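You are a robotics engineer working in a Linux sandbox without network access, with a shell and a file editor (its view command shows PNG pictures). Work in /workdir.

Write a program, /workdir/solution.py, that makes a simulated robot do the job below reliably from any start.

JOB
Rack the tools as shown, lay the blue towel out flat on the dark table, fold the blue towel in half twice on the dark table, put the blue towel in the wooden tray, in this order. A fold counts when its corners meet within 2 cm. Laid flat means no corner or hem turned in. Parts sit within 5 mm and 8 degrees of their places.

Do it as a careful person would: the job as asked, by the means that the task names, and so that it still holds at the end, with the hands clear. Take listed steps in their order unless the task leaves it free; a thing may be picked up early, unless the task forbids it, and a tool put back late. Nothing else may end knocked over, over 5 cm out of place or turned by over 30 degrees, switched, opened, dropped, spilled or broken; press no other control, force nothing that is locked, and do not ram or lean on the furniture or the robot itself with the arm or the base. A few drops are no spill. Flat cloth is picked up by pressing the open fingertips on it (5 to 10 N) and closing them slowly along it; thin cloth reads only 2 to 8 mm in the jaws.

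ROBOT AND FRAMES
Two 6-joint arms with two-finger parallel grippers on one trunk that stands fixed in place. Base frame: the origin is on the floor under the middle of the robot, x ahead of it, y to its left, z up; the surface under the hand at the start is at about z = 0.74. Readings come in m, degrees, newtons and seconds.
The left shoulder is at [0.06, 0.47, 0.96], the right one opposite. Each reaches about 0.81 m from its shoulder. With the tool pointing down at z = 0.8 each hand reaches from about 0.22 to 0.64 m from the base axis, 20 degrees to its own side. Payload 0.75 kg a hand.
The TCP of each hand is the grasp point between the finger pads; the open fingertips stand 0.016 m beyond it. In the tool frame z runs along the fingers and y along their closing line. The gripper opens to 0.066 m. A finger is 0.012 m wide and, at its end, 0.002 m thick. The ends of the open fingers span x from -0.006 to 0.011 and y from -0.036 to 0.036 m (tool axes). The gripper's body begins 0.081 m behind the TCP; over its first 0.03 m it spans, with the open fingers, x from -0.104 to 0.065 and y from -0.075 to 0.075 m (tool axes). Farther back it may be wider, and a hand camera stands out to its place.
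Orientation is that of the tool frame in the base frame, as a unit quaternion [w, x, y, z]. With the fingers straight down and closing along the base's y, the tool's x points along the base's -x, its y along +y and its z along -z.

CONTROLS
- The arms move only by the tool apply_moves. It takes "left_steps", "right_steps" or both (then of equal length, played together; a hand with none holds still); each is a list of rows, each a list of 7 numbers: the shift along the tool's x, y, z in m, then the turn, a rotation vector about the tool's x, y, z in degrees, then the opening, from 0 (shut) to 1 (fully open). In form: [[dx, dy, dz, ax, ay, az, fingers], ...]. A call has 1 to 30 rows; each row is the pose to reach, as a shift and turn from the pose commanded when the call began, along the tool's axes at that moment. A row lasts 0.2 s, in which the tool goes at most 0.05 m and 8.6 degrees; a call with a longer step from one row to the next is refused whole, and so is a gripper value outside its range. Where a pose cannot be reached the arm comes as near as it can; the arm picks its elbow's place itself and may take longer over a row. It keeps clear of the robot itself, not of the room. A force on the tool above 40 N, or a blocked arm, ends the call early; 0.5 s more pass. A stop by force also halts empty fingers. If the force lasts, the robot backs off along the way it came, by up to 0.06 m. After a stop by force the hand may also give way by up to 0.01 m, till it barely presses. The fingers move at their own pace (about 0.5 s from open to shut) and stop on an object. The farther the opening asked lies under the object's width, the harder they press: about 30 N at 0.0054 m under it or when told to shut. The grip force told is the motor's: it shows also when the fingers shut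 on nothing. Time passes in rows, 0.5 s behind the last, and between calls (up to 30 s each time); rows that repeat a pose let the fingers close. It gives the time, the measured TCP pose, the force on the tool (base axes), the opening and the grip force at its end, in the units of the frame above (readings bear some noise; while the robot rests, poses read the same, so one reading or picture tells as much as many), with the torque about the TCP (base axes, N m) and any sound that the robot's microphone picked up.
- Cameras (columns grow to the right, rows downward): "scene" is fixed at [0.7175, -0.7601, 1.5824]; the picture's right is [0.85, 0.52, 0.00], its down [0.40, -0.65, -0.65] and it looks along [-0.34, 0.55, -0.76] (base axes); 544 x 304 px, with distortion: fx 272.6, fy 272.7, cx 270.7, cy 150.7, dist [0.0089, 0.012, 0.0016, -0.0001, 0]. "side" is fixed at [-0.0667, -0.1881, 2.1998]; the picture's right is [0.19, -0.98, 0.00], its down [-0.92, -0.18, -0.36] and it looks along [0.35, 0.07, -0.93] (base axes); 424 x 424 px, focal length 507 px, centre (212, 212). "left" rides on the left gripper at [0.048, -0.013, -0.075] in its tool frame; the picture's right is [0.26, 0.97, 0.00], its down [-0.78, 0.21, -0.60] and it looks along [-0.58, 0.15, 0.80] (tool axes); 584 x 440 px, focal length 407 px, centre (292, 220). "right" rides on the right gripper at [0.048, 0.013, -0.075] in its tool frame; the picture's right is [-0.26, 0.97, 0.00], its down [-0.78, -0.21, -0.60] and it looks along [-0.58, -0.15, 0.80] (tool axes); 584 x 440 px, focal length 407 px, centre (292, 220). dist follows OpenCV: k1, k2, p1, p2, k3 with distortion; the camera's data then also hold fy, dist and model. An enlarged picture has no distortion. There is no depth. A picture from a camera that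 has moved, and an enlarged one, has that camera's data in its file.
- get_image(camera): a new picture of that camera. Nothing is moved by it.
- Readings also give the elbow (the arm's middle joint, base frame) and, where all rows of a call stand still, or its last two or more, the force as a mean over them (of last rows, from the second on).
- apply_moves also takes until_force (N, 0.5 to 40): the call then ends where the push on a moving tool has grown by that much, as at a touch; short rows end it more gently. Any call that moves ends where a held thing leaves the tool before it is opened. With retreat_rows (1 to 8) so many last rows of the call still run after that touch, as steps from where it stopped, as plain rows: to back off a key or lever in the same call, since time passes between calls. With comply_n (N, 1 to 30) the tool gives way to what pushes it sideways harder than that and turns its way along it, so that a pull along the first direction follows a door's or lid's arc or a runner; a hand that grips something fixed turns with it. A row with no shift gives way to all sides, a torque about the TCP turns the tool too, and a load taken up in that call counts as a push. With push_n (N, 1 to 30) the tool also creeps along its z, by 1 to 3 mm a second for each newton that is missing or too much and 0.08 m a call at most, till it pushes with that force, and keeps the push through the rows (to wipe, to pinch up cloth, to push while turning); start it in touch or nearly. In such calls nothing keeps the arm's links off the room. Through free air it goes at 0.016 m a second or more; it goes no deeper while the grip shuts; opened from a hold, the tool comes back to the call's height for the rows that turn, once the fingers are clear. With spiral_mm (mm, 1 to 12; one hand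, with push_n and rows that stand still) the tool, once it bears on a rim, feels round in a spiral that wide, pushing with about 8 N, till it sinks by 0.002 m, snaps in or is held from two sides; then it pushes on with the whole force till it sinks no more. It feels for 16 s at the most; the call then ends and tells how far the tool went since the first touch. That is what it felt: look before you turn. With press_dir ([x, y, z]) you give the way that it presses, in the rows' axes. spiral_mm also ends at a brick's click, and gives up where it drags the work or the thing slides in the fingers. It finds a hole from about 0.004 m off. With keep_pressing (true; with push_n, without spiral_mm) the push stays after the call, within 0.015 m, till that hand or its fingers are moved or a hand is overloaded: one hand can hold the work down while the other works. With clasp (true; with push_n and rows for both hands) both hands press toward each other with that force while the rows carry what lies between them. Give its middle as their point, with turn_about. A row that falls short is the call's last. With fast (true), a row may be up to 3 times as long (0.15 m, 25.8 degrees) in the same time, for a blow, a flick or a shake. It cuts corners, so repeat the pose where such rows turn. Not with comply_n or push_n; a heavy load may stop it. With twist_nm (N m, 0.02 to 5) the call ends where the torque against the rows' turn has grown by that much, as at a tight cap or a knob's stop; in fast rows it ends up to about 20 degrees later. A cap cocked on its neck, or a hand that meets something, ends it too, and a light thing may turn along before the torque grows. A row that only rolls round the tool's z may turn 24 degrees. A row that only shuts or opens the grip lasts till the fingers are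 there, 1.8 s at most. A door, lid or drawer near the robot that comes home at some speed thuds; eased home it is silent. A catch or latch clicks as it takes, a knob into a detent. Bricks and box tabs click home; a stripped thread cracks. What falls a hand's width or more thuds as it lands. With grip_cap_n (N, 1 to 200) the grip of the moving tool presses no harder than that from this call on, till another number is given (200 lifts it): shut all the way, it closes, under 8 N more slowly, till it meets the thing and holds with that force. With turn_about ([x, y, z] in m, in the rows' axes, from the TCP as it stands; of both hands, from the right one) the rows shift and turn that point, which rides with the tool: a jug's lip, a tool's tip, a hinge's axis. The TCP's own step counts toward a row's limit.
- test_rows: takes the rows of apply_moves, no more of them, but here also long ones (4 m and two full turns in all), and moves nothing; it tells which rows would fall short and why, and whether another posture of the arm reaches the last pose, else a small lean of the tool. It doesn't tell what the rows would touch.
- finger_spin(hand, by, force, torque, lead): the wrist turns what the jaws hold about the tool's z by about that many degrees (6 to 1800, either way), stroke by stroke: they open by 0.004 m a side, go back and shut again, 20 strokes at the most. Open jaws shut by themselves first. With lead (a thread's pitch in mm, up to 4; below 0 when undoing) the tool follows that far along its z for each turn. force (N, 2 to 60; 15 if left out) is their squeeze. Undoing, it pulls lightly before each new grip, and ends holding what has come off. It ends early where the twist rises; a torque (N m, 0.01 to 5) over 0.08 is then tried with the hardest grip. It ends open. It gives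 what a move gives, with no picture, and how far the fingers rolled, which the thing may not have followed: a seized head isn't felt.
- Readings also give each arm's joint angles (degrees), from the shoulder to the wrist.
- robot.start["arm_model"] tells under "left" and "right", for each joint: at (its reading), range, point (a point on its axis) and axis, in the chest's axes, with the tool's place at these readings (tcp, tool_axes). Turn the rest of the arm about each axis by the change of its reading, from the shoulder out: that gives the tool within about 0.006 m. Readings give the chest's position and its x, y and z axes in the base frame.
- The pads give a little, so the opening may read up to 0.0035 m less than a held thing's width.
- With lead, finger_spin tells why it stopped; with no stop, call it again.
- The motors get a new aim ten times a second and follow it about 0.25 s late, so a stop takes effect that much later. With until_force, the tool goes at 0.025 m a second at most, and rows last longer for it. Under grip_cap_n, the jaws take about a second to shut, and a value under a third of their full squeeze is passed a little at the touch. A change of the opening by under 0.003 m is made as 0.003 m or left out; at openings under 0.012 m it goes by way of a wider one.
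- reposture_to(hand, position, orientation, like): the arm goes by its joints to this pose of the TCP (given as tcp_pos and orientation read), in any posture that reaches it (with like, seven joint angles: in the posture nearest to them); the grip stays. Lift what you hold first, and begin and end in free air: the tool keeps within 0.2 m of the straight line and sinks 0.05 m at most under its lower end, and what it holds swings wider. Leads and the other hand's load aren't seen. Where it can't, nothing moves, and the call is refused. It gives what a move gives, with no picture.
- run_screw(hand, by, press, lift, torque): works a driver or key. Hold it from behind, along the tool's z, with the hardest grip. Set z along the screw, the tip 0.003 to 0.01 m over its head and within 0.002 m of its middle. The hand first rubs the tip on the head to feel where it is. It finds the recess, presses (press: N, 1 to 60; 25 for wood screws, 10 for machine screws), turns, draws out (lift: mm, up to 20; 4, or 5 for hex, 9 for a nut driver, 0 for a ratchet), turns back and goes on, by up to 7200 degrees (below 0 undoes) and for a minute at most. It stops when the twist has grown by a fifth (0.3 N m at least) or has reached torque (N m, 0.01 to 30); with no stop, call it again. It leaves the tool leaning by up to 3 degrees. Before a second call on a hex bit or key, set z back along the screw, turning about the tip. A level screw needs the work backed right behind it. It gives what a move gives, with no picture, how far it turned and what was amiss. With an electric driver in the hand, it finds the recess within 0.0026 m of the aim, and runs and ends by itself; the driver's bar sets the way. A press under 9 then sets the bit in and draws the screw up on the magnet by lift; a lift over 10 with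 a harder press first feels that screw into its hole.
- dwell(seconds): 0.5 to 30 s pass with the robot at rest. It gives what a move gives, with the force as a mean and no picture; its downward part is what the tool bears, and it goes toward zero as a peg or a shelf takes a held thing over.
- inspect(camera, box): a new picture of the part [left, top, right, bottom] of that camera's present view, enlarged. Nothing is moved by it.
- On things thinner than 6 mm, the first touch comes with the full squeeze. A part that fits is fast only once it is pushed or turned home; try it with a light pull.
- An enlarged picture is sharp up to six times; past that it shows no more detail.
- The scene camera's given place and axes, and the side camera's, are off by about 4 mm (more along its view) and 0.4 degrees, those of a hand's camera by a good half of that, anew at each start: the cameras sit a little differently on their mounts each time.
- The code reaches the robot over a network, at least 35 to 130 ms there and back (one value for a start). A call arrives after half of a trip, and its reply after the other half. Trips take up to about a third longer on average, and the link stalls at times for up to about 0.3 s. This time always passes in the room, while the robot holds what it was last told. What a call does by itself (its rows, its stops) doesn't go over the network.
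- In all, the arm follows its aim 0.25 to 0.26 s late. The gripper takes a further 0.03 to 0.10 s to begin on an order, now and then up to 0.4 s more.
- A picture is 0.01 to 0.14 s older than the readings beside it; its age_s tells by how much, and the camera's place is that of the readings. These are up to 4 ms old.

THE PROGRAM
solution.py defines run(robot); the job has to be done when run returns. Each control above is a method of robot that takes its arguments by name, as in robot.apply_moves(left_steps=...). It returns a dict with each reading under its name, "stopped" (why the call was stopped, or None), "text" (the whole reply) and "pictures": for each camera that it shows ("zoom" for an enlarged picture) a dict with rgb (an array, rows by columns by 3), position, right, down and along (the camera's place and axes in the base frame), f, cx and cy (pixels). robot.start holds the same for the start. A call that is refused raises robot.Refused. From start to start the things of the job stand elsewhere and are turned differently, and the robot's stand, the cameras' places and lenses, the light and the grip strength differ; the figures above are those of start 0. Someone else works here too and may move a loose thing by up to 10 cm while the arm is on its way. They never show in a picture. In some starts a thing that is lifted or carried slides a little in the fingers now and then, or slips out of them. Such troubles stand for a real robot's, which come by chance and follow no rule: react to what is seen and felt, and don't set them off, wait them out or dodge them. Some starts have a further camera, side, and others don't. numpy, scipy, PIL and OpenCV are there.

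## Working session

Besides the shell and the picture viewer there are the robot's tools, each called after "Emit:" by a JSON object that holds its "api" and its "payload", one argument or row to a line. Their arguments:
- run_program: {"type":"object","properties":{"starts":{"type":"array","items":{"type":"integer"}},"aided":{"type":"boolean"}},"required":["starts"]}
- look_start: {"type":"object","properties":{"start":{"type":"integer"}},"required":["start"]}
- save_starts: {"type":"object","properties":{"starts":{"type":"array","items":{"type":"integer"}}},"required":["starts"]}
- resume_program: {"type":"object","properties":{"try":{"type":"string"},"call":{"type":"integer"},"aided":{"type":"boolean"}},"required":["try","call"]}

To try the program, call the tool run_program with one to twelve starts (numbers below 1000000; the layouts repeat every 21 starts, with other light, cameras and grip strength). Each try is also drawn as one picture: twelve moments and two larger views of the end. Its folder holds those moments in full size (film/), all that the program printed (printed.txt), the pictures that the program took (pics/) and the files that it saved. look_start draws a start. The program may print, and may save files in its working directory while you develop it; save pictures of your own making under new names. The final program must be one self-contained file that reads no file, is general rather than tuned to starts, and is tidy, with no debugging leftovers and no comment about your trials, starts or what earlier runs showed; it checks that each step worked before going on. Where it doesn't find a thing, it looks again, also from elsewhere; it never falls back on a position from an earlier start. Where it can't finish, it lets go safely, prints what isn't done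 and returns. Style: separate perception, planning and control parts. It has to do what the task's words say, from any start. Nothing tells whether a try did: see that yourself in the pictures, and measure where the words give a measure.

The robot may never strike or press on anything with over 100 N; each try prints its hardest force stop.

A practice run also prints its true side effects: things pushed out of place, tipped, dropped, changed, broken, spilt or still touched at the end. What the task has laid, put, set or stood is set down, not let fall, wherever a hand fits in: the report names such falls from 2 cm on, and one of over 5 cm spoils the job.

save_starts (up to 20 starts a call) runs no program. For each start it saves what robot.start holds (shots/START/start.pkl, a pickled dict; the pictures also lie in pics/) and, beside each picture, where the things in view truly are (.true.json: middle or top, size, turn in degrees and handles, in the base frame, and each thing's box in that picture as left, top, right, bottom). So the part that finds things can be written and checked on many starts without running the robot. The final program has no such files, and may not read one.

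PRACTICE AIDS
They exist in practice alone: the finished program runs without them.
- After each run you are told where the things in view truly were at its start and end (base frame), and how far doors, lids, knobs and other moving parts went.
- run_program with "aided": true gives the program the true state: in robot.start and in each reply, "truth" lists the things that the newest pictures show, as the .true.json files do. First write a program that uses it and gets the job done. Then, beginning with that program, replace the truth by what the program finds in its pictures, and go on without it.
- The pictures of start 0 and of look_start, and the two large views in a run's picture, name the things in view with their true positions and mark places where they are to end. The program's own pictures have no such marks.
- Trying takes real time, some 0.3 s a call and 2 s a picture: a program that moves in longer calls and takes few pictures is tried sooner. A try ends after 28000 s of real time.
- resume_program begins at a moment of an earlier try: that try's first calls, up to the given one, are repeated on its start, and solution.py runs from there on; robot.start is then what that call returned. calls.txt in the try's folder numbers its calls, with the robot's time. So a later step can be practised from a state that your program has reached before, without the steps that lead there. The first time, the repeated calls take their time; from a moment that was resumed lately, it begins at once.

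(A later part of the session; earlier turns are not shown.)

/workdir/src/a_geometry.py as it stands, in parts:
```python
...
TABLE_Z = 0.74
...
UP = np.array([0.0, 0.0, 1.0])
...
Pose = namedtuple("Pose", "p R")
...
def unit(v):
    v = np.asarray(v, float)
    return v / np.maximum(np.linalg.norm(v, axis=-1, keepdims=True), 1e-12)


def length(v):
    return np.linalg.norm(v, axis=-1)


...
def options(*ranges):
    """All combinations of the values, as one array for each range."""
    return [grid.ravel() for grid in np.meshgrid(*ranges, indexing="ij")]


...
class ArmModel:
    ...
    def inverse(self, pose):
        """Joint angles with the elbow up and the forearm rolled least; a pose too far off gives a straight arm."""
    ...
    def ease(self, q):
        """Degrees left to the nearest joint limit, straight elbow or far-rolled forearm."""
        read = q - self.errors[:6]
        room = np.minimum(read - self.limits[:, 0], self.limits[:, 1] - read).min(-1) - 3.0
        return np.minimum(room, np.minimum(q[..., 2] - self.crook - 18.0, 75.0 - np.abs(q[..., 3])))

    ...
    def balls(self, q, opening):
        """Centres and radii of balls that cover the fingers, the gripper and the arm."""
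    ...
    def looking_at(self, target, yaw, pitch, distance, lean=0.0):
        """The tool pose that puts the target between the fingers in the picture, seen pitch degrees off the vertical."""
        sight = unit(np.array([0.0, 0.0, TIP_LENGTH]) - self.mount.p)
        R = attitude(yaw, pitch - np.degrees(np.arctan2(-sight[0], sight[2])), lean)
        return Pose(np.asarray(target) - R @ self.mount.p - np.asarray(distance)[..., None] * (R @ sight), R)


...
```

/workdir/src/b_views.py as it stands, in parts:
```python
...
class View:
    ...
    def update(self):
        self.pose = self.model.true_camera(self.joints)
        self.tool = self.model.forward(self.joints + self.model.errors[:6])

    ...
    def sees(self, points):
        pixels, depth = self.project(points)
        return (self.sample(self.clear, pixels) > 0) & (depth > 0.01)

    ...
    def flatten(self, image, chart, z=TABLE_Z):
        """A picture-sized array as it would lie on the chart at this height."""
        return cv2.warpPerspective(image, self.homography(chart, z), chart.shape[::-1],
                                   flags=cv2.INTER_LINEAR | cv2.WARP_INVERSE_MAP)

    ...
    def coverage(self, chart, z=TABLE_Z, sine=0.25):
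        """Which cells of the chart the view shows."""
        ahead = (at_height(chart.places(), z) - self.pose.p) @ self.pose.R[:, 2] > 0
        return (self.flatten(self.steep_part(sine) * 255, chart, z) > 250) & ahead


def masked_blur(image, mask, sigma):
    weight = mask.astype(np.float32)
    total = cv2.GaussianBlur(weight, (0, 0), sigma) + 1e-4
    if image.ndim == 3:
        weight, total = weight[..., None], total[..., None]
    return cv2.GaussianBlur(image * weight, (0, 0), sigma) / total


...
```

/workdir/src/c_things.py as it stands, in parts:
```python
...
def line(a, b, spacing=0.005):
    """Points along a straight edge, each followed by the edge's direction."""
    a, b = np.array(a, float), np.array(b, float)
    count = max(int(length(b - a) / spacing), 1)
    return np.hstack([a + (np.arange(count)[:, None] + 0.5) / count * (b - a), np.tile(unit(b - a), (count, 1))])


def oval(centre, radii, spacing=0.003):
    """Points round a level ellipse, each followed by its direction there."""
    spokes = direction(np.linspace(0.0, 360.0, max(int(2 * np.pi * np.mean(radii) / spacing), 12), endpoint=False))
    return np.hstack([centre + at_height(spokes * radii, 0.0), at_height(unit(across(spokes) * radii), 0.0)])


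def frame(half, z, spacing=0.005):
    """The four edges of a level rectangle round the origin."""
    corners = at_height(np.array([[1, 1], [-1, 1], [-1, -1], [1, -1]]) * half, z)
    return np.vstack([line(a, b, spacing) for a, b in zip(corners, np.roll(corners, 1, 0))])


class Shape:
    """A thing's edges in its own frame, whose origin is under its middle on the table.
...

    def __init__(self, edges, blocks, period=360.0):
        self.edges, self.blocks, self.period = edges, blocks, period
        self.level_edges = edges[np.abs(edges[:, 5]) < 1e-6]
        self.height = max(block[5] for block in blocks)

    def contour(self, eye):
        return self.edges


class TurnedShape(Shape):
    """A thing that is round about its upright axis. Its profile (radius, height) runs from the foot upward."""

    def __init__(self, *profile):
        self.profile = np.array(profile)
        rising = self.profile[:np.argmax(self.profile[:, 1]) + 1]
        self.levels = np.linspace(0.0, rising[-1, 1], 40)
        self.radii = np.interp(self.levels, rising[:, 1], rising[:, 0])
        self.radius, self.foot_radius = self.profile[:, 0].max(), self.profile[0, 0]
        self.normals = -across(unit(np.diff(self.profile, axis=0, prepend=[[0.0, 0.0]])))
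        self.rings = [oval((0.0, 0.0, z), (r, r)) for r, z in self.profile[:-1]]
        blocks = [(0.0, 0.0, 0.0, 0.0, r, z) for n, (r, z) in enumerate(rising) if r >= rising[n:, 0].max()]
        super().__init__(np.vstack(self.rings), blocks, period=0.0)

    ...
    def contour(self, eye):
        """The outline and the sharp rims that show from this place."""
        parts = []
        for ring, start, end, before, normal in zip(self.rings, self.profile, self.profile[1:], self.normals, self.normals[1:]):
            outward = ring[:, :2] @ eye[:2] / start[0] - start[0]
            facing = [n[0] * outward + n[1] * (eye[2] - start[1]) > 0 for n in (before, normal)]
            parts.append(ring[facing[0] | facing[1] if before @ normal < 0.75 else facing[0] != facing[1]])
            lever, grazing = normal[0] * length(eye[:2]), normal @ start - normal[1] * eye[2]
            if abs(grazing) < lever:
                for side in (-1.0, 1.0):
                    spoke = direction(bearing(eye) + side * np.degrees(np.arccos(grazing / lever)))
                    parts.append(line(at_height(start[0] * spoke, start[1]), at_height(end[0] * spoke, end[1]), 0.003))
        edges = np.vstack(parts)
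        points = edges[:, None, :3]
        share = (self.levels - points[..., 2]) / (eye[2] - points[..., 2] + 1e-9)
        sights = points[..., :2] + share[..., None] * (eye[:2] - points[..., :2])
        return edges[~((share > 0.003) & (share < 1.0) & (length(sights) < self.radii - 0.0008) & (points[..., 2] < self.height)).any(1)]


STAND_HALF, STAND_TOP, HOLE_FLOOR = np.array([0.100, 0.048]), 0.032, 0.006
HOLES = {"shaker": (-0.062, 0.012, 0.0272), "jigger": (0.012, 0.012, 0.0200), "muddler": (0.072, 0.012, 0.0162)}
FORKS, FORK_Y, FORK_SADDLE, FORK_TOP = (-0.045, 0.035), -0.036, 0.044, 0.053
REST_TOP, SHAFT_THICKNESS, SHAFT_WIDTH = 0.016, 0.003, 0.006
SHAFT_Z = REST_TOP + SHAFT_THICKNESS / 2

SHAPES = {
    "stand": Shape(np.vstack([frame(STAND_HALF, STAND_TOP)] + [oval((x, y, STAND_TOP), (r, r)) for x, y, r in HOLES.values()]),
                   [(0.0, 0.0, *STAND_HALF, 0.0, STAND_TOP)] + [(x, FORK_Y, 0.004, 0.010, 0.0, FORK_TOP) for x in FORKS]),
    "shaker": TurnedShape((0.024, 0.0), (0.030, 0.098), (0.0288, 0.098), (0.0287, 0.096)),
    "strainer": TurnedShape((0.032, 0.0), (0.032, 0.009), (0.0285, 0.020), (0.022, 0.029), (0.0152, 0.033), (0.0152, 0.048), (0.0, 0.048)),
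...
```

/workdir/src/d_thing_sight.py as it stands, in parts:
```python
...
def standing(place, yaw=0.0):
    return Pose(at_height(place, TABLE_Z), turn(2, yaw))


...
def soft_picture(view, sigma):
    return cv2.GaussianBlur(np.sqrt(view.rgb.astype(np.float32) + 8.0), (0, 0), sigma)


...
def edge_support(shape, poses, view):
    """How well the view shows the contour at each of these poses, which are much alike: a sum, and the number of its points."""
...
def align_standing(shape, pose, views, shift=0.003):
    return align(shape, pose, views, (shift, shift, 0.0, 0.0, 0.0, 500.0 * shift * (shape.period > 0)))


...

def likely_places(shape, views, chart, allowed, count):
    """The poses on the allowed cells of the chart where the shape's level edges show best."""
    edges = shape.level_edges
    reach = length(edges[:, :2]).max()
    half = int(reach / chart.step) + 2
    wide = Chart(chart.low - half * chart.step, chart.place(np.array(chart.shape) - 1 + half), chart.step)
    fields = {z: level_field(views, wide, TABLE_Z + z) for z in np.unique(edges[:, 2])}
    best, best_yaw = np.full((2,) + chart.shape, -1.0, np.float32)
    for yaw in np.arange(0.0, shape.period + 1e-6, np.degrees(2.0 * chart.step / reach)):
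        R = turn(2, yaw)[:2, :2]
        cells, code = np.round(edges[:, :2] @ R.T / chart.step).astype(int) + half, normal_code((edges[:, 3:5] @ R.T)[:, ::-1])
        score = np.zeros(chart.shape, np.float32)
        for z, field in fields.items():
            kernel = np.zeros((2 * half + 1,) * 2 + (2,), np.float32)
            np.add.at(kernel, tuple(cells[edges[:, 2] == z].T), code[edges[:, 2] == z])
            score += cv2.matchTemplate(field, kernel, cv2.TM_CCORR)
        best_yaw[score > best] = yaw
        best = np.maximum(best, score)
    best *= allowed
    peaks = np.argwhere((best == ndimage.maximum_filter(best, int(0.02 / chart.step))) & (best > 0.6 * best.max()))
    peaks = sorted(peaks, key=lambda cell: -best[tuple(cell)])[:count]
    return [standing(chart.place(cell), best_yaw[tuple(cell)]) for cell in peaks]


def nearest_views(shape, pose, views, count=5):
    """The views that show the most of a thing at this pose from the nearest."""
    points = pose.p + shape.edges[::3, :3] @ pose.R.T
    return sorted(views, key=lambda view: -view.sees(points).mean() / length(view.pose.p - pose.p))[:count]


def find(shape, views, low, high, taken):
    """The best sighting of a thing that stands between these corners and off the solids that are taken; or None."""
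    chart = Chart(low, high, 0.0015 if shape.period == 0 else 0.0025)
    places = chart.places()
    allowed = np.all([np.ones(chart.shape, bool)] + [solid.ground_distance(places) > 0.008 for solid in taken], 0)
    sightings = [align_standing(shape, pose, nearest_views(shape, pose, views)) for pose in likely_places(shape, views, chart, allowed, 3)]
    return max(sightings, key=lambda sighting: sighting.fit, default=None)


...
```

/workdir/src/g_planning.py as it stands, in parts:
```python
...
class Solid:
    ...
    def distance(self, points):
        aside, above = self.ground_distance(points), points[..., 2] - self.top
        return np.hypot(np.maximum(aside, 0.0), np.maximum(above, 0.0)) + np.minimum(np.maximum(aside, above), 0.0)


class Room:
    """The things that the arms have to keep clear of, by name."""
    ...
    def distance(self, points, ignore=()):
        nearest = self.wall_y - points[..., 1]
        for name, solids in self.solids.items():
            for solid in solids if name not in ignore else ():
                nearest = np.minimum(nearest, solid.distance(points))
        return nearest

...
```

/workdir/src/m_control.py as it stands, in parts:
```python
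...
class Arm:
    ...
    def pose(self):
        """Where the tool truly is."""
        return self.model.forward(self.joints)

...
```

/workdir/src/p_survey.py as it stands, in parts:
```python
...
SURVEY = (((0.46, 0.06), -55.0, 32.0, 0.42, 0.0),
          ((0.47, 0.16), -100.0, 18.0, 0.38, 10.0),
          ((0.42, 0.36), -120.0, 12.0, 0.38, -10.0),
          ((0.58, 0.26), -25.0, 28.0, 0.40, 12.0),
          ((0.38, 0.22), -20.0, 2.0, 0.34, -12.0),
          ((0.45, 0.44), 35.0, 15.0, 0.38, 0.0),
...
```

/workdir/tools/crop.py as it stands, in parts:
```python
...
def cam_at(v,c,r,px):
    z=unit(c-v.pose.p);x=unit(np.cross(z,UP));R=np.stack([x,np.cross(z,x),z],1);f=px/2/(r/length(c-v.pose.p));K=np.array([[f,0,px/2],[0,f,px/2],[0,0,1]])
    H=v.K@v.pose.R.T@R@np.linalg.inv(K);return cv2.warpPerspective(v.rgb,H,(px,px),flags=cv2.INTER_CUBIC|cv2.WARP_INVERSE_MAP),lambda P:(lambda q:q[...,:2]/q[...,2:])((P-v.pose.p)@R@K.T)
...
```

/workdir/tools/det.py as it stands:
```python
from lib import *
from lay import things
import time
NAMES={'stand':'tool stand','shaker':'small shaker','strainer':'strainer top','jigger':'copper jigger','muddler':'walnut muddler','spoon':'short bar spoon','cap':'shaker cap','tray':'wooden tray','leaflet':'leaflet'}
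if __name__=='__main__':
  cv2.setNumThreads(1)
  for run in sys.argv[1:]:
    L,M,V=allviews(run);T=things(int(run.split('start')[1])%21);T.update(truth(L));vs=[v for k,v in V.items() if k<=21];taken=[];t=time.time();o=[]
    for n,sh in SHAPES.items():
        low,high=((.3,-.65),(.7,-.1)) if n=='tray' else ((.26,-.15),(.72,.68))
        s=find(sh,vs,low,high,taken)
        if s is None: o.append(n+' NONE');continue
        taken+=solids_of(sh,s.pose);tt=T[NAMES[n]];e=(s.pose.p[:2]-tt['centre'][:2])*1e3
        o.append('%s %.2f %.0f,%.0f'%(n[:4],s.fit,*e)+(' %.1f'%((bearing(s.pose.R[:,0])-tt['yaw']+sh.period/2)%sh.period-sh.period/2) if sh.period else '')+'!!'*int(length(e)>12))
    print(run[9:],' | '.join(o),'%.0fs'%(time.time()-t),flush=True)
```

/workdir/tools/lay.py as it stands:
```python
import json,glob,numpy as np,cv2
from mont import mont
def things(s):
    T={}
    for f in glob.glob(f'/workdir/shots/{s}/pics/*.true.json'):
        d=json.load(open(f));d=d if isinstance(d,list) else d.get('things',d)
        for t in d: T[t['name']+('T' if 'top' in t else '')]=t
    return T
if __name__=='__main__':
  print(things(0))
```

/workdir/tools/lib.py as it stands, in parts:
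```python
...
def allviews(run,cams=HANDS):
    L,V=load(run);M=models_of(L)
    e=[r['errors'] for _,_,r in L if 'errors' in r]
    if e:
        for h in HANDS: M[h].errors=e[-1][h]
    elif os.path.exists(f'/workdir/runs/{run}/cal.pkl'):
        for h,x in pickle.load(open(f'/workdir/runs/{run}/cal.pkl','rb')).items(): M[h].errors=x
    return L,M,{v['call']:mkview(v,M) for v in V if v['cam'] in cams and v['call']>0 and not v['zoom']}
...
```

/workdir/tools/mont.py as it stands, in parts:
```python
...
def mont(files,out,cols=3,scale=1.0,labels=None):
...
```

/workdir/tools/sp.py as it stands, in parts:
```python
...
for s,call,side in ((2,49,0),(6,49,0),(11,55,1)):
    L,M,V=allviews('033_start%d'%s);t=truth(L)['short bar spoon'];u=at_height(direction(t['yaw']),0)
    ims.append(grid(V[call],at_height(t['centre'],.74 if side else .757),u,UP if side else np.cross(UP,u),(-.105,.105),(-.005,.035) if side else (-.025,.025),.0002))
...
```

View /workdir/view/a.png

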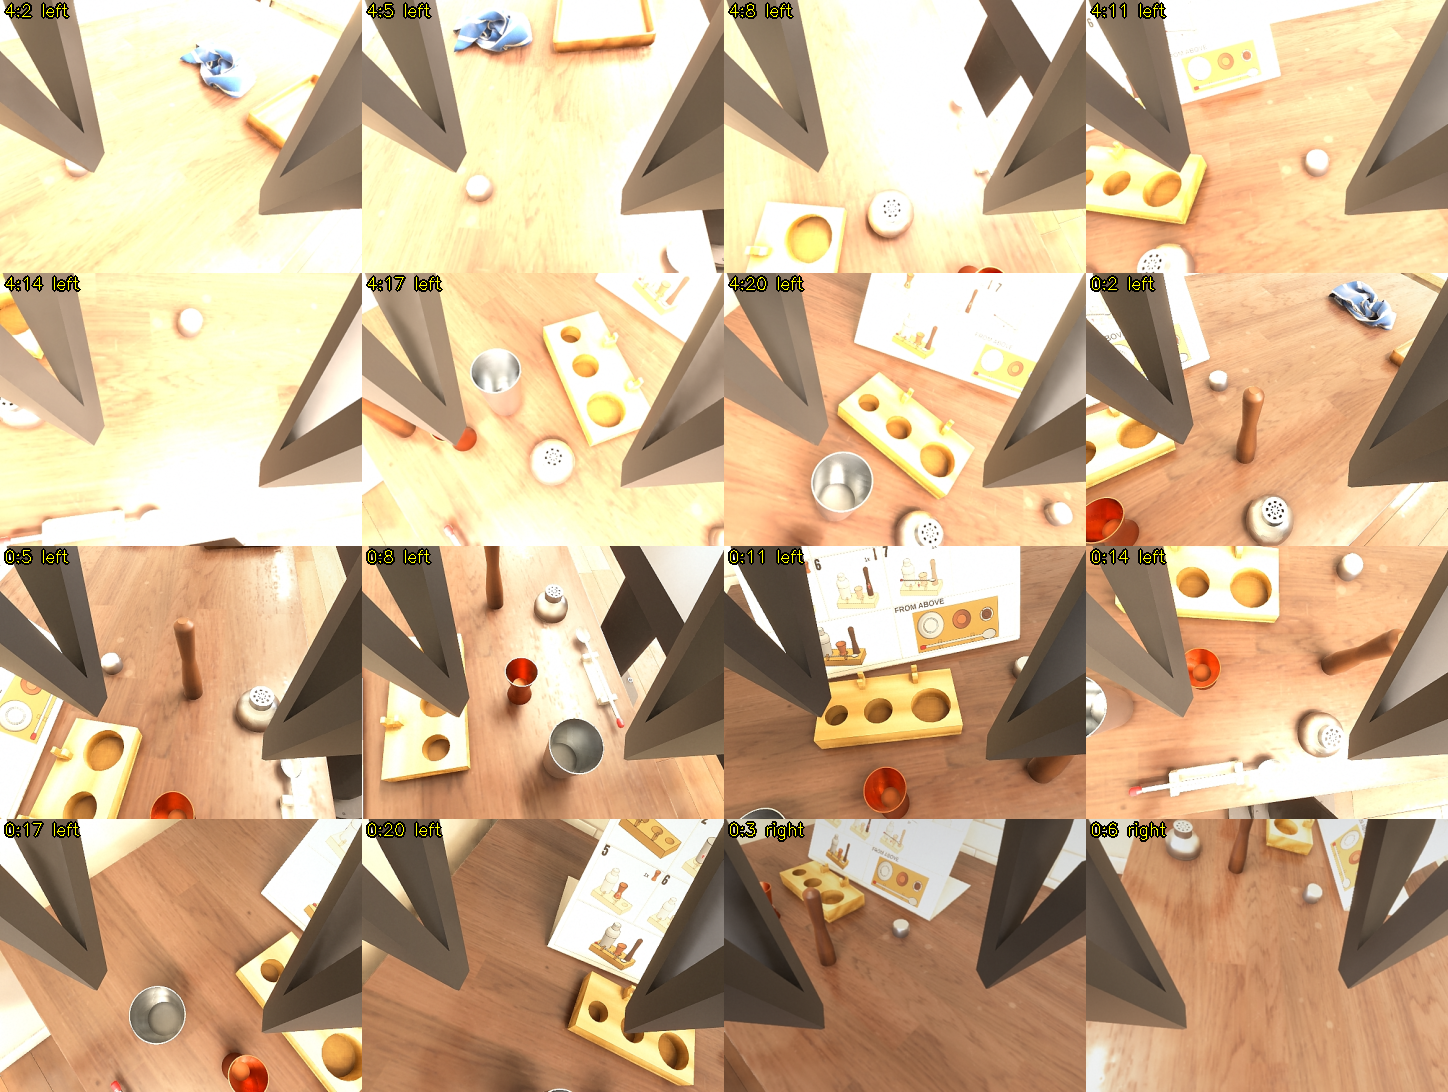

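```bash
cd /workdir/tools && rm -f ../view/a.png; cat > loc.py <<'E'
from det import *
from crop import cam_at
import re
ims=[];lab=[]
for run in sys.argv[1:]:
    L,M,V=allviews(run);T=things(int(run.split('start')[1])%21);o=[]
    for m in re.finditer(r'\[(\d+) \d+s\] (view|hover) (.*)',open(f'/workdir/runs/{run}/o.txt').read()):
        n=[k for k,v in NAMES.items() if v==m[3]][0];v=V[int(m[1])];t=T[m[3]];sh=SHAPES[n];p=standing(t['centre'],t['yaw'])
        a=align_standing(sh,p,[v],.007);e=(a.pose.p-p.p)[:2]*1e3;o.append(('| '+n[:4] if m[2]=='view' else '')+' %.1f %.1f,%.1f'%(a.fit,*e))
        if run.endswith('start4'):
            im,pr=cam_at(v,a.pose.p+UP*sh.height/2,max(t['size'])*.65,250);im=im[:,:,::-1].copy();E=sh.contour((v.pose.p-a.pose.p)@a.pose.R)
            for q in pr(a.pose.p+E[:,:3]@a.pose.R.T): cv2.circle(im,tuple(int(x) for x in q),1,(0,160,0),-1)
            ims.append(im);lab.append(n)
    print(run[9:],*o,flush=True)
if ims: mont(ims,'/workdir/view/a.png',6,1,lab)
E
(python3 loc.py 033_start{2,3,4,5} > /tmp/d1 & python3 loc.py 033_start{6,7,8,9,10} >/tmp/d2; wait; cat /tmp/d1 /tmp/d2)
```

```text
2 | shak 1.2 -1.3,-1.6  1.4 -1.5,-1.7 | stra 0.9 -2.1,-1.5  0.9 -2.5,-1.0 | cap 0.7 0.1,-1.3  0.5 -2.4,-1.5 | jigg 1.1 -1.3,-1.7  1.1 -1.3,-1.8 | mudd 1.0 -1.0,-1.3  0.8 -1.6,-0.8 | spoo 0.9 -0.8,0.1 | stan 1.6 -1.9,-1.8
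3 | shak 1.1 8.8,-1.7  1.4 8.6,-1.6 | stra 1.0 7.9,-1.6  0.8 7.8,-1.8 | cap 0.8 6.2,-2.4  0.5 3.8,-3.5 | jigg 1.1 8.0,-1.1  1.0 7.6,-1.7 | mudd 1.1 7.0,-2.9  0.9 5.7,-2.3 | spoo 0.8 8.8,-1.0 | stan 1.5 7.9,-3.1
4 | shak 1.2 1.9,-2.6  1.2 1.9,-2.4 | stra 0.8 2.7,-1.2  0.7 2.9,-1.1 | cap 0.9 5.4,-2.1  0.9 5.9,-2.4 | jigg 1.1 0.4,-2.3  1.1 0.7,-1.9 | mudd 0.6 0.9,-3.2  0.9 0.9,-2.8 | spoo 0.7 2.0,0.3 | stan 1.3 3.1,-1.6
5 | shak 1.4 6.6,-1.4  1.5 6.4,-1.2 | stra 0.8 6.2,-1.5  0.8 6.1,-1.6 | cap 0.7 6.1,-1.3  0.6 5.7,-1.8 | jigg 1.1 3.3,-1.0  1.3 3.2,-1.1 | mudd 0.9 5.7,-0.4  1.0 5.8,-0.1 | spoo 1.1 6.1,1.2 | stan 1.5 4.8,-1.8
6 | shak 1.0 2.2,-1.0  1.0 2.3,-1.0 | stra 0.9 2.1,-2.3  0.8 2.2,-2.2 | cap 0.8 1.6,-2.5  0.6 2.4,-3.1 | jigg 1.0 1.3,-1.7  1.3 1.6,-1.6 | mudd 1.0 2.8,-2.3  0.9 2.7,-2.2 | spoo 0.9 1.5,0.1 | stan 1.5 1.6,-2.6
7 | shak 1.0 -2.5,-2.9  1.3 -1.9,-3.1 | stra 0.9 -1.2,-4.1  0.8 -1.2,-4.7 | cap 0.7 -0.7,-2.2  0.5 0.3,-3.1 | jigg 0.9 1.7,-5.7  1.0 2.5,-6.0 | mudd 0.8 1.0,-4.8  1.0 1.4,-5.3 | spoo 0.9 -0.5,1.1 | stan 1.5 -1.8,-5.9
8 | shak 1.1 -0.3,1.2  1.3 -0.4,1.1 | stra 0.7 -1.3,-0.2  0.7 -1.5,0.4 | cap 0.9 -0.9,-0.4  0.7 -1.3,-0.3 | jigg 1.0 -0.9,0.8  1.1 -0.6,0.6 | mudd 0.9 -1.6,1.6  0.8 -1.8,1.4 | spoo 0.8 -0.4,2.9 | stan 1.6 -0.9,0.1
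9 | shak 0.9 -7.2,1.7  0.9 -7.3,2.3 | stra 0.7 -5.7,0.7  0.8 -6.2,1.0 | cap 0.7 -5.7,0.9  0.6 -5.2,0.5 | jigg 0.9 -6.8,1.0  1.0 -7.0,1.2 | mudd 0.9 -5.5,0.5  0.8 -7.1,1.1 | spoo 0.9 -6.0,0.8 | stan 1.3 -6.3,1.4
10 | shak 1.1 4.5,-4.0  1.3 4.3,-3.9 | stra 0.8 2.8,-3.8  0.8 2.5,-3.4 | cap 0.8 -0.2,-4.5  0.6 -1.2,-4.3 | jigg 0.9 1.9,-3.6  1.2 2.2,-3.8 | mudd 0.8 3.3,-5.0  1.0 3.1,-4.6 | spoo 0.9 3.6,-1.3 | stan 1.5 2.9,-5.7
```

View /workdir/view/a.png

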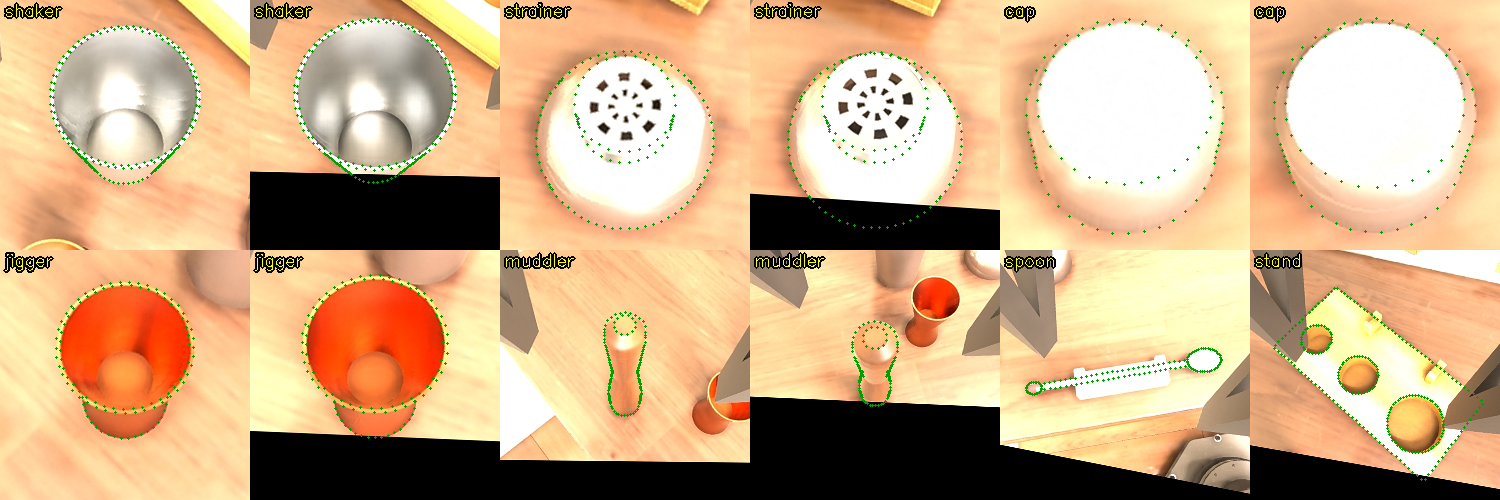

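```bash
cd /workdir/tools && cat > ref.py <<'E'
from det import *
import re
cv2.setNumThreads(1)
def data(n):
    D=[]
    for s in (0,1,11,2,3,5,6,7,8,9):
        run='033_start%d'%s;L,M,V=allviews(run);T=things(s);t=T[NAMES[n]]
        vs=[V[int(m[1])] for m in re.finditer(r'\[(\d+) \d+s\] (view|hover) (.*)',open(f'/workdir/runs/{run}/o.txt').read()) if m[3]==NAMES[n]]
        p=standing(t['centre'],t['yaw'])
        if n in('stand','spoon'): vs=vs[:s not in(0,1,11)]+nearest_views(SHAPES[n],p,[v for k,v in V.items() if k<22],2)
        D.append([vs,align_standing(SHAPES[n],p,vs,.007).pose])
    return D
def total(sh,D,update=False):
    tot=0
    for d in D:
        vs,p=d;best=p
        for v in vs:
            o=np.stack(options([0,-1,1],[0,-1,1],[0]),-1)*.00022
            S,c=edge_support(sh,Pose(p.p+o,np.tile(p.R,(9,1,1))),v);tot+=S.max()/(c+20)
        if update: d[1]=align_standing(sh,p,vs,.001).pose
    return tot
def descend(make,x,free,D):
    x=np.array(x,float)
    for r in range(4):
        for i in free:
            c=np.arange(-3,4)*(.0004 if r<2 else .0002);sc=[]
            for d in c:
                y=x.copy();y[i]+=d;sc.append(total(make(y),D))
            x[i]+=c[np.argmax(sc)]
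        t=total(make(x),D,True)
    return x,t
for n in sys.argv[1:]:
    D=data(n);t0=total(SHAPES[n],D)
    if n=='stand':
        mk=lambda x:Shape(np.vstack([frame(x[:2],x[2])]+[oval((a,b,x[2]),(r,r)) for a,b,r in x[3:].reshape(3,3)]),SHAPES[n].blocks)
        x,t=descend(mk,[*STAND_HALF,STAND_TOP,*np.ravel(list(HOLES.values()))],range(12),D)
    elif n=='spoon':
        mk=lambda x:Shape(np.vstack([line((-0.079, y, x[0]), (0.061, y, x[0])) for y in (-x[1], x[1])]+[oval((x[2],0,x[3]),x[4:6],.0015),oval((x[6],0,x[7]),x[8:10],.002)]),SHAPES[n].blocks)
        x,t=descend(mk,[SHAFT_Z,.0032,-.086,SHAFT_Z,.0072,.0058,.0775,SHAFT_Z,.0165,.0118],range(10),D)
    else:
        P=SHAPES[n].profile;top=P[:,1].max();fr=[[2*i] for i in range(len(P)-1)]+[[2*i+1] for i in range(1,len(P)) if P[i,1]<top-.0001 and i<len(P)-1]+[[2*i+1 for i in range(len(P)) if P[i,1]>top-.0001]]
        x,t=descend(lambda x:TurnedShape(*x.reshape(-1,2)),P.ravel(),fr,D)
    print(n,round(t0,1),round(t,1),(x*1e3).round(1).tolist(),flush=True)
E
(python3 ref.py cap muddler stand shaker > /tmp/d1 2>&1 & python3 ref.py strainer jigger spoon >/tmp/d2 2>&1; wait; cat /tmp/d1 /tmp/d2)
```

```text
cap 11.2 15.5 [17.4, 0.0, 17.4, 18.0, 15.1, 22.6, 0.0, 22.6]
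muddler 18.0 18.8 [15.0, 0.0, 14.6, 35.6, 9.3, 83.4, 12.6, 140.4, 11.2, 146.4, 6.0, 151.4, 0.0, 151.4]
stand 40.6 41.9 [100.0, 48.2, 32.0, -62.0, 12.0, 27.6, 12.0, 12.0, 20.2, 71.8, 12.0, 16.2]
shaker 21.6 22.3 [24.4, 0.0, 30.2, 97.8, 28.8, 97.8, 28.7, 96.0]
strainer 14.8 17.8 [31.6, 0.0, 31.6, 11.4, 28.1, 20.0, 23.2, 29.0, 15.4, 33.4, 15.6, 47.6, 0.0, 47.6]
jigger 18.1 22.6 [18.7, 0.0, 12.0, 31.6, 20.8, 72.6, 20.6, 72.6, 20.2, 71.0]
spoon 18.8 20.3 [18.5, 3.0, -86.0, 17.5, 7.6, 5.8, 77.5, 17.5, 17.1, 12.2]
```

```bash
cd /workdir && python3 - <<'E'
import re
p='src/c_things.py';s=open(p).read()
s=s.replace('HOLES = {"shaker": (-0.062, 0.012, 0.0272), "jigger": (0.012, 0.012, 0.0200), "muddler": (0.072, 0.012, 0.0162)}','HOLES = {"shaker": (-0.062, 0.012, 0.0276), "jigger": (0.012, 0.012, 0.0202), "muddler": (0.072, 0.012, 0.0162)}')
a=s.index('    "shaker": Turned');b=s.index('    "tray"')
s=s[:a]+'''    "shaker": TurnedShape([(0.0244, 0.0), (0.0302, 0.098), (0.0288, 0.098), (0.0287, 0.096)]),
    "strainer": TurnedShape([(0.0317, 0.0), (0.0317, 0.011), (0.0282, 0.020), (0.023, 0.029), (0.0154, 0.0334), (0.0154, 0.048), (0.0, 0.048)],
                            lid_rings=(0.0083, 0.0112)),
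    "jigger": TurnedShape([(0.0187, 0.0), (0.012, 0.031), (0.0218, 0.073), (0.0207, 0.073), (0.0203, 0.071)]),
    "muddler": TurnedShape([(0.015, 0.0), (0.0147, 0.035), (0.0093, 0.084), (0.0126, 0.140), (0.0112, 0.147), (0.006, 0.152), (0.0, 0.152)]),
    "spoon": Shape(np.vstack([line((-0.079, y, REST_TOP + 0.0025), (0.061, y, REST_TOP + 0.0025)) for y in (-0.003, 0.003)]
                             + [oval(KNOB, (0.0076, 0.0058), 0.0015), oval((0.0775, 0.0, SHAFT_Z), (0.017, 0.012), 0.002)]),
                   [(0.0, 0.0, 0.094, 0.013, 0.0, 0.023)], red_spot=KNOB),
    "cap": TurnedShape([(0.0174, 0.0), (0.0174, 0.0185), (0.0151, 0.0228), (0.0, 0.0228)]),
    "leaflet": Shape(np.vstack([line((-0.21, y, z), (0.21, y, z), 0.01) for y, z in ((-0.096, 0.002), (0.0, 0.265))]
                               + [line((x, -0.096, 0.002), (x, 0.0, 0.265), 0.01) for x in (-0.21, 0.21)]),
                     [(0.0, 0.0, 0.215, 0.098 - 0.36 * z, 0.0, z + 0.033) for z in np.arange(8) * 0.033]),
'''+s[b:]
s=s.replace("SHAFT_Z = REST_TOP + SHAFT_THICKNESS / 2\n","SHAFT_Z = REST_TOP + SHAFT_THICKNESS / 2\nKNOB = np.array([-0.086, 0.0, SHAFT_Z])\n")
s=s.replace("def __init__(self, edges, blocks, period=360.0):\n        self.edges, self.blocks, self.period = edges, blocks, period","def __init__(self, edges, blocks, period=360.0, red_spot=None):\n        self.edges, self.blocks, self.period, self.red_spot = edges, blocks, period, red_spot")
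s=s.replace("def __init__(self, *profile):","def __init__(self, profile, lid_rings=()):")
s=s.replace("        blocks = [(0.0, 0.0, 0.0, 0.0, r, z) for n","        self.lid = [oval((0.0, 0.0, rising[-1, 1]), (r, r)) for r in lid_rings]\n        blocks = [(0.0, 0.0, 0.0, 0.0, r, z) for n")
s=s.replace("np.vstack(self.rings), blocks","np.vstack(self.rings + self.lid), blocks").replace("        parts = []\n","        parts = list(self.lid)\n")
open(p,'w').write(s)
p='src/d_thing_sight.py';s=open(p).read()
s=s.replace('''def likely_places(''','''def red_spots(views, chart, z):
    """From 0 to 1: how much each cell looks like a small spot that is redder than wood or copper."""
    total, weight = np.zeros(chart.shape, np.float32), np.full(chart.shape, 0.3, np.float32)
    for view in views:
        red, green, blue = np.moveaxis(soft_picture(view, 1.0) ** 2, -1, 0)
        tint, seen = view.flatten((red - green - 1.2 * np.abs(green - blue)) / red, chart, z), view.coverage(chart, z, 0.35)
        total += seen * np.clip(8.0 * (tint - np.maximum(masked_blur(tint, seen, 0.01 / chart.step), 0.0)), 0.0, 1.0)
        weight += seen
    return cv2.GaussianBlur(total / weight, (0, 0), 0.002 / chart.step)


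def likely_places(''')
s=s.replace('''    best, best_yaw = np.full''','''    red = None if shape.red_spot is None else red_spots(views, wide, TABLE_Z + shape.red_spot[2])
    best, best_yaw = np.full''')
s=s.replace('''        best_yaw[score > best] = yaw''','''        if red is not None:
            row, column = np.round(R @ shape.red_spot[:2] / chart.step).astype(int) + half
            score *= red[row:row + chart.shape[0], column:column + chart.shape[1]]
        best_yaw[score > best] = yaw''')
s=s.replace("    reach = length(edges[:, :2]).max()\n    half = int(reach / chart.step) + 2","    half = int(shape.reach / chart.step) + 2").replace("chart.step / reach","chart.step / shape.reach")
s=s.replace("0.0015 if shape.period == 0 else 0.0025","max(0.0015, shape.reach / 45)").replace("(best > 0.6 * best.max())","(best > 0.4 * best.max())")
open(p,'w').write(s)
p='src/c_things.py';s=open(p).read()
s=s.replace("        self.height = max(","        self.reach = length(edges[:, :2]).max()\n        self.height = max(")
open(p,'w').write(s)
E
cd tools; sed -i "s/if n=='tray' else ((.26/if n=='tray' else ((.6,-.1),(.95,.6)) if n=='leaflet' else ((.26/; s/tt=T\[NAMES\[n\]\]/tt=T.get(NAMES[n],dict(centre=[0,0],yaw=0))/" det.py
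(python3 det.py 033_start{0,1,2,3,4,5} > /tmp/d1 & python3 det.py 033_start{6,7,8,9,10,11} >/tmp/d2; wait; cat /tmp/d1 /tmp/d2) | awk -F'|' '{print $3"|"$6"|"$7"|"$8"|"$9}'
cat > cov.py <<'E'
from lib import *
from fake import *
L,M,V=allviews('033_start2');m=M['left'];m.errors[:]=0;v0=V[2]
def mk(s):
    (x,y),yaw,pi,d,le=s;q=m.inverse(m.looking_at((x,y,.74),yaw,pi,d,le));v0.joints=q;v0.update();return q
X,Y,Z=options(np.arange(.28,.67,.02),np.arange(-.06,.63,.02),(.75,.83));P=np.stack([X,Y,Z],-1)
def see(s):
    q=mk(s);return v0.sees(P)&(unit(v0.pose.p-P)[:,2]>.6),q
n=sum(see(s)[0].astype(int) for s in SURVEY);print(np.bincount(n))
C=[((x,y),ya,pi,d,0.) for x in(.34,.38,.44,.5) for y in(.1,.2,.3,.4,.5,.56) for ya in range(-90,100,15) for pi in(10,20,30) for d in(.38,.42)]
S=[];room=Room()
for c in C:
    s,q=see(c);ce,r=m.balls(q,.066)
    if m.ease(q)>8 and abs(q[4])>12 and (room.distance(ce)-r).min()>.04 and (ce[:,2]-r).min()>1.0 and (ce[:,1]-r).min()>.03: S.append((c,s,q))
print(len(S))
for k in range(3):
    g=[((.4**n)*s).sum() for c,s,q in S];c,s,q=S[np.argmax(g)];n=n+s;print(c,q.round(),np.bincount(n))
print([mk(s).round() for s in SURVEY])
E
python3 cov.py
```

```text
 stra 0.79 1,-3 | spoo 0.65 -0,-2 0.2 | cap 1.02 2,-1 | leaf 1.02 2,-0 0.4 | tray 1.06 3,-2 -0.3 16s
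 stra 0.82 4,-2 | spoo 1.02 3,-1 -0.1 | cap 1.05 3,-1 | leaf 1.32 4,-4 -0.2 | tray 1.20 1,-1 0.1 14s
 stra 0.95 -1,-2 | spoo 0.75 -1,0 -0.4 | cap 1.22 -1,-2 | leaf 1.23 -1,0 -0.9 | tray 1.09 -2,1 -0.1 14s
 stra 0.92 8,-2 | spoo 0.80 8,-0 -0.3 | cap 1.11 7,-4 | leaf 1.43 9,-5 -0.0 | tray 1.22 5,-4 0.2 15s
 stra 0.55 1,-2 | spoo 0.40 71,-457 97.5!! | cap 0.30 -152,352!! | leaf 1.28 -1,-2 0.6 | tray 1.10 4,-1 0.8 15s
 stra 0.73 6,-2 | spoo 0.94 6,1 -0.9 | cap 1.02 7,-2 | leaf 1.33 6,-4 -0.2 | tray 1.25 -1,-1 -0.7 15s
 stra 0.78 2,-2 | spoo 0.77 2,0 0.0 | cap 1.00 1,-2 | leaf 1.05 -1,-2 -0.3 | tray 1.15 0,-2 0.1 16s
 stra 0.84 -1,-3 | spoo 0.34 245,-121 19.7!! | cap 1.01 -0,-2 | leaf 1.30 -5,-7 -0.4 | tray 1.05 -9,-2 -1.0 14s
 stra 0.81 -1,1 | spoo 0.38 -1,2 -0.2 | cap 0.88 -1,1 | leaf 1.37 -2,0 0.4 | tray 1.21 -1,-0 -0.4 14s
 stra 0.80 -6,0 | spoo 0.78 -6,1 -0.2 | cap 1.04 -5,-0 | leaf 0.93 -4,2 -0.5 | tray 1.14 -4,-1 -0.3 14s
 stra 0.77 2,-4 | spoo 1.04 3,-2 -0.7 | cap 1.14 0,-4 | leaf 1.36 3,-6 -0.6 | tray 1.08 -2,-4 -0.1 14s
 stra 0.88 5,4 | spoo 0.95 4,3 0.6 | cap 1.07 7,3 | leaf 1.16 3,10 0.3 | tray 1.11 11,2 0.5 15s
[103 275 491 299 148  61  17   6]
854
((0.38, 0.5), -90, 10, 0.42, 0.0) [ -4. -14. 106. -18.  87. -93.] [ 55 190 430 362 204 102  35  16   6]
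((0.44, 0.1), -30, 20, 0.42, 0.0) [ 51.  22.  61.   3. 104.  22.] [ 13 145 344 414 252 119  67  36   5   5]
((0.38, 0.5), -15, 10, 0.42, 0.0) [  2.  -7.  99.  -4. 105. -14.] [ 10  87 235 392 343 181  93  49   5   5]
[array([47.,  5., 90.,  1., 80., -8.]), array([ 38.,   7.,  93., -14.,  77., -58.]), array([  19.,   13.,   81.,  -17.,   92., -102.]), array([ 39.,  15.,  82., -12.,  86.,  15.]), array([ 28.,  25.,  74.,  15., 106.,   6.]), array([10.,  7., 89.,  9., 92., 45.]), array([ -8.,   3.,  95.,  12.,  86., -10.])]
```

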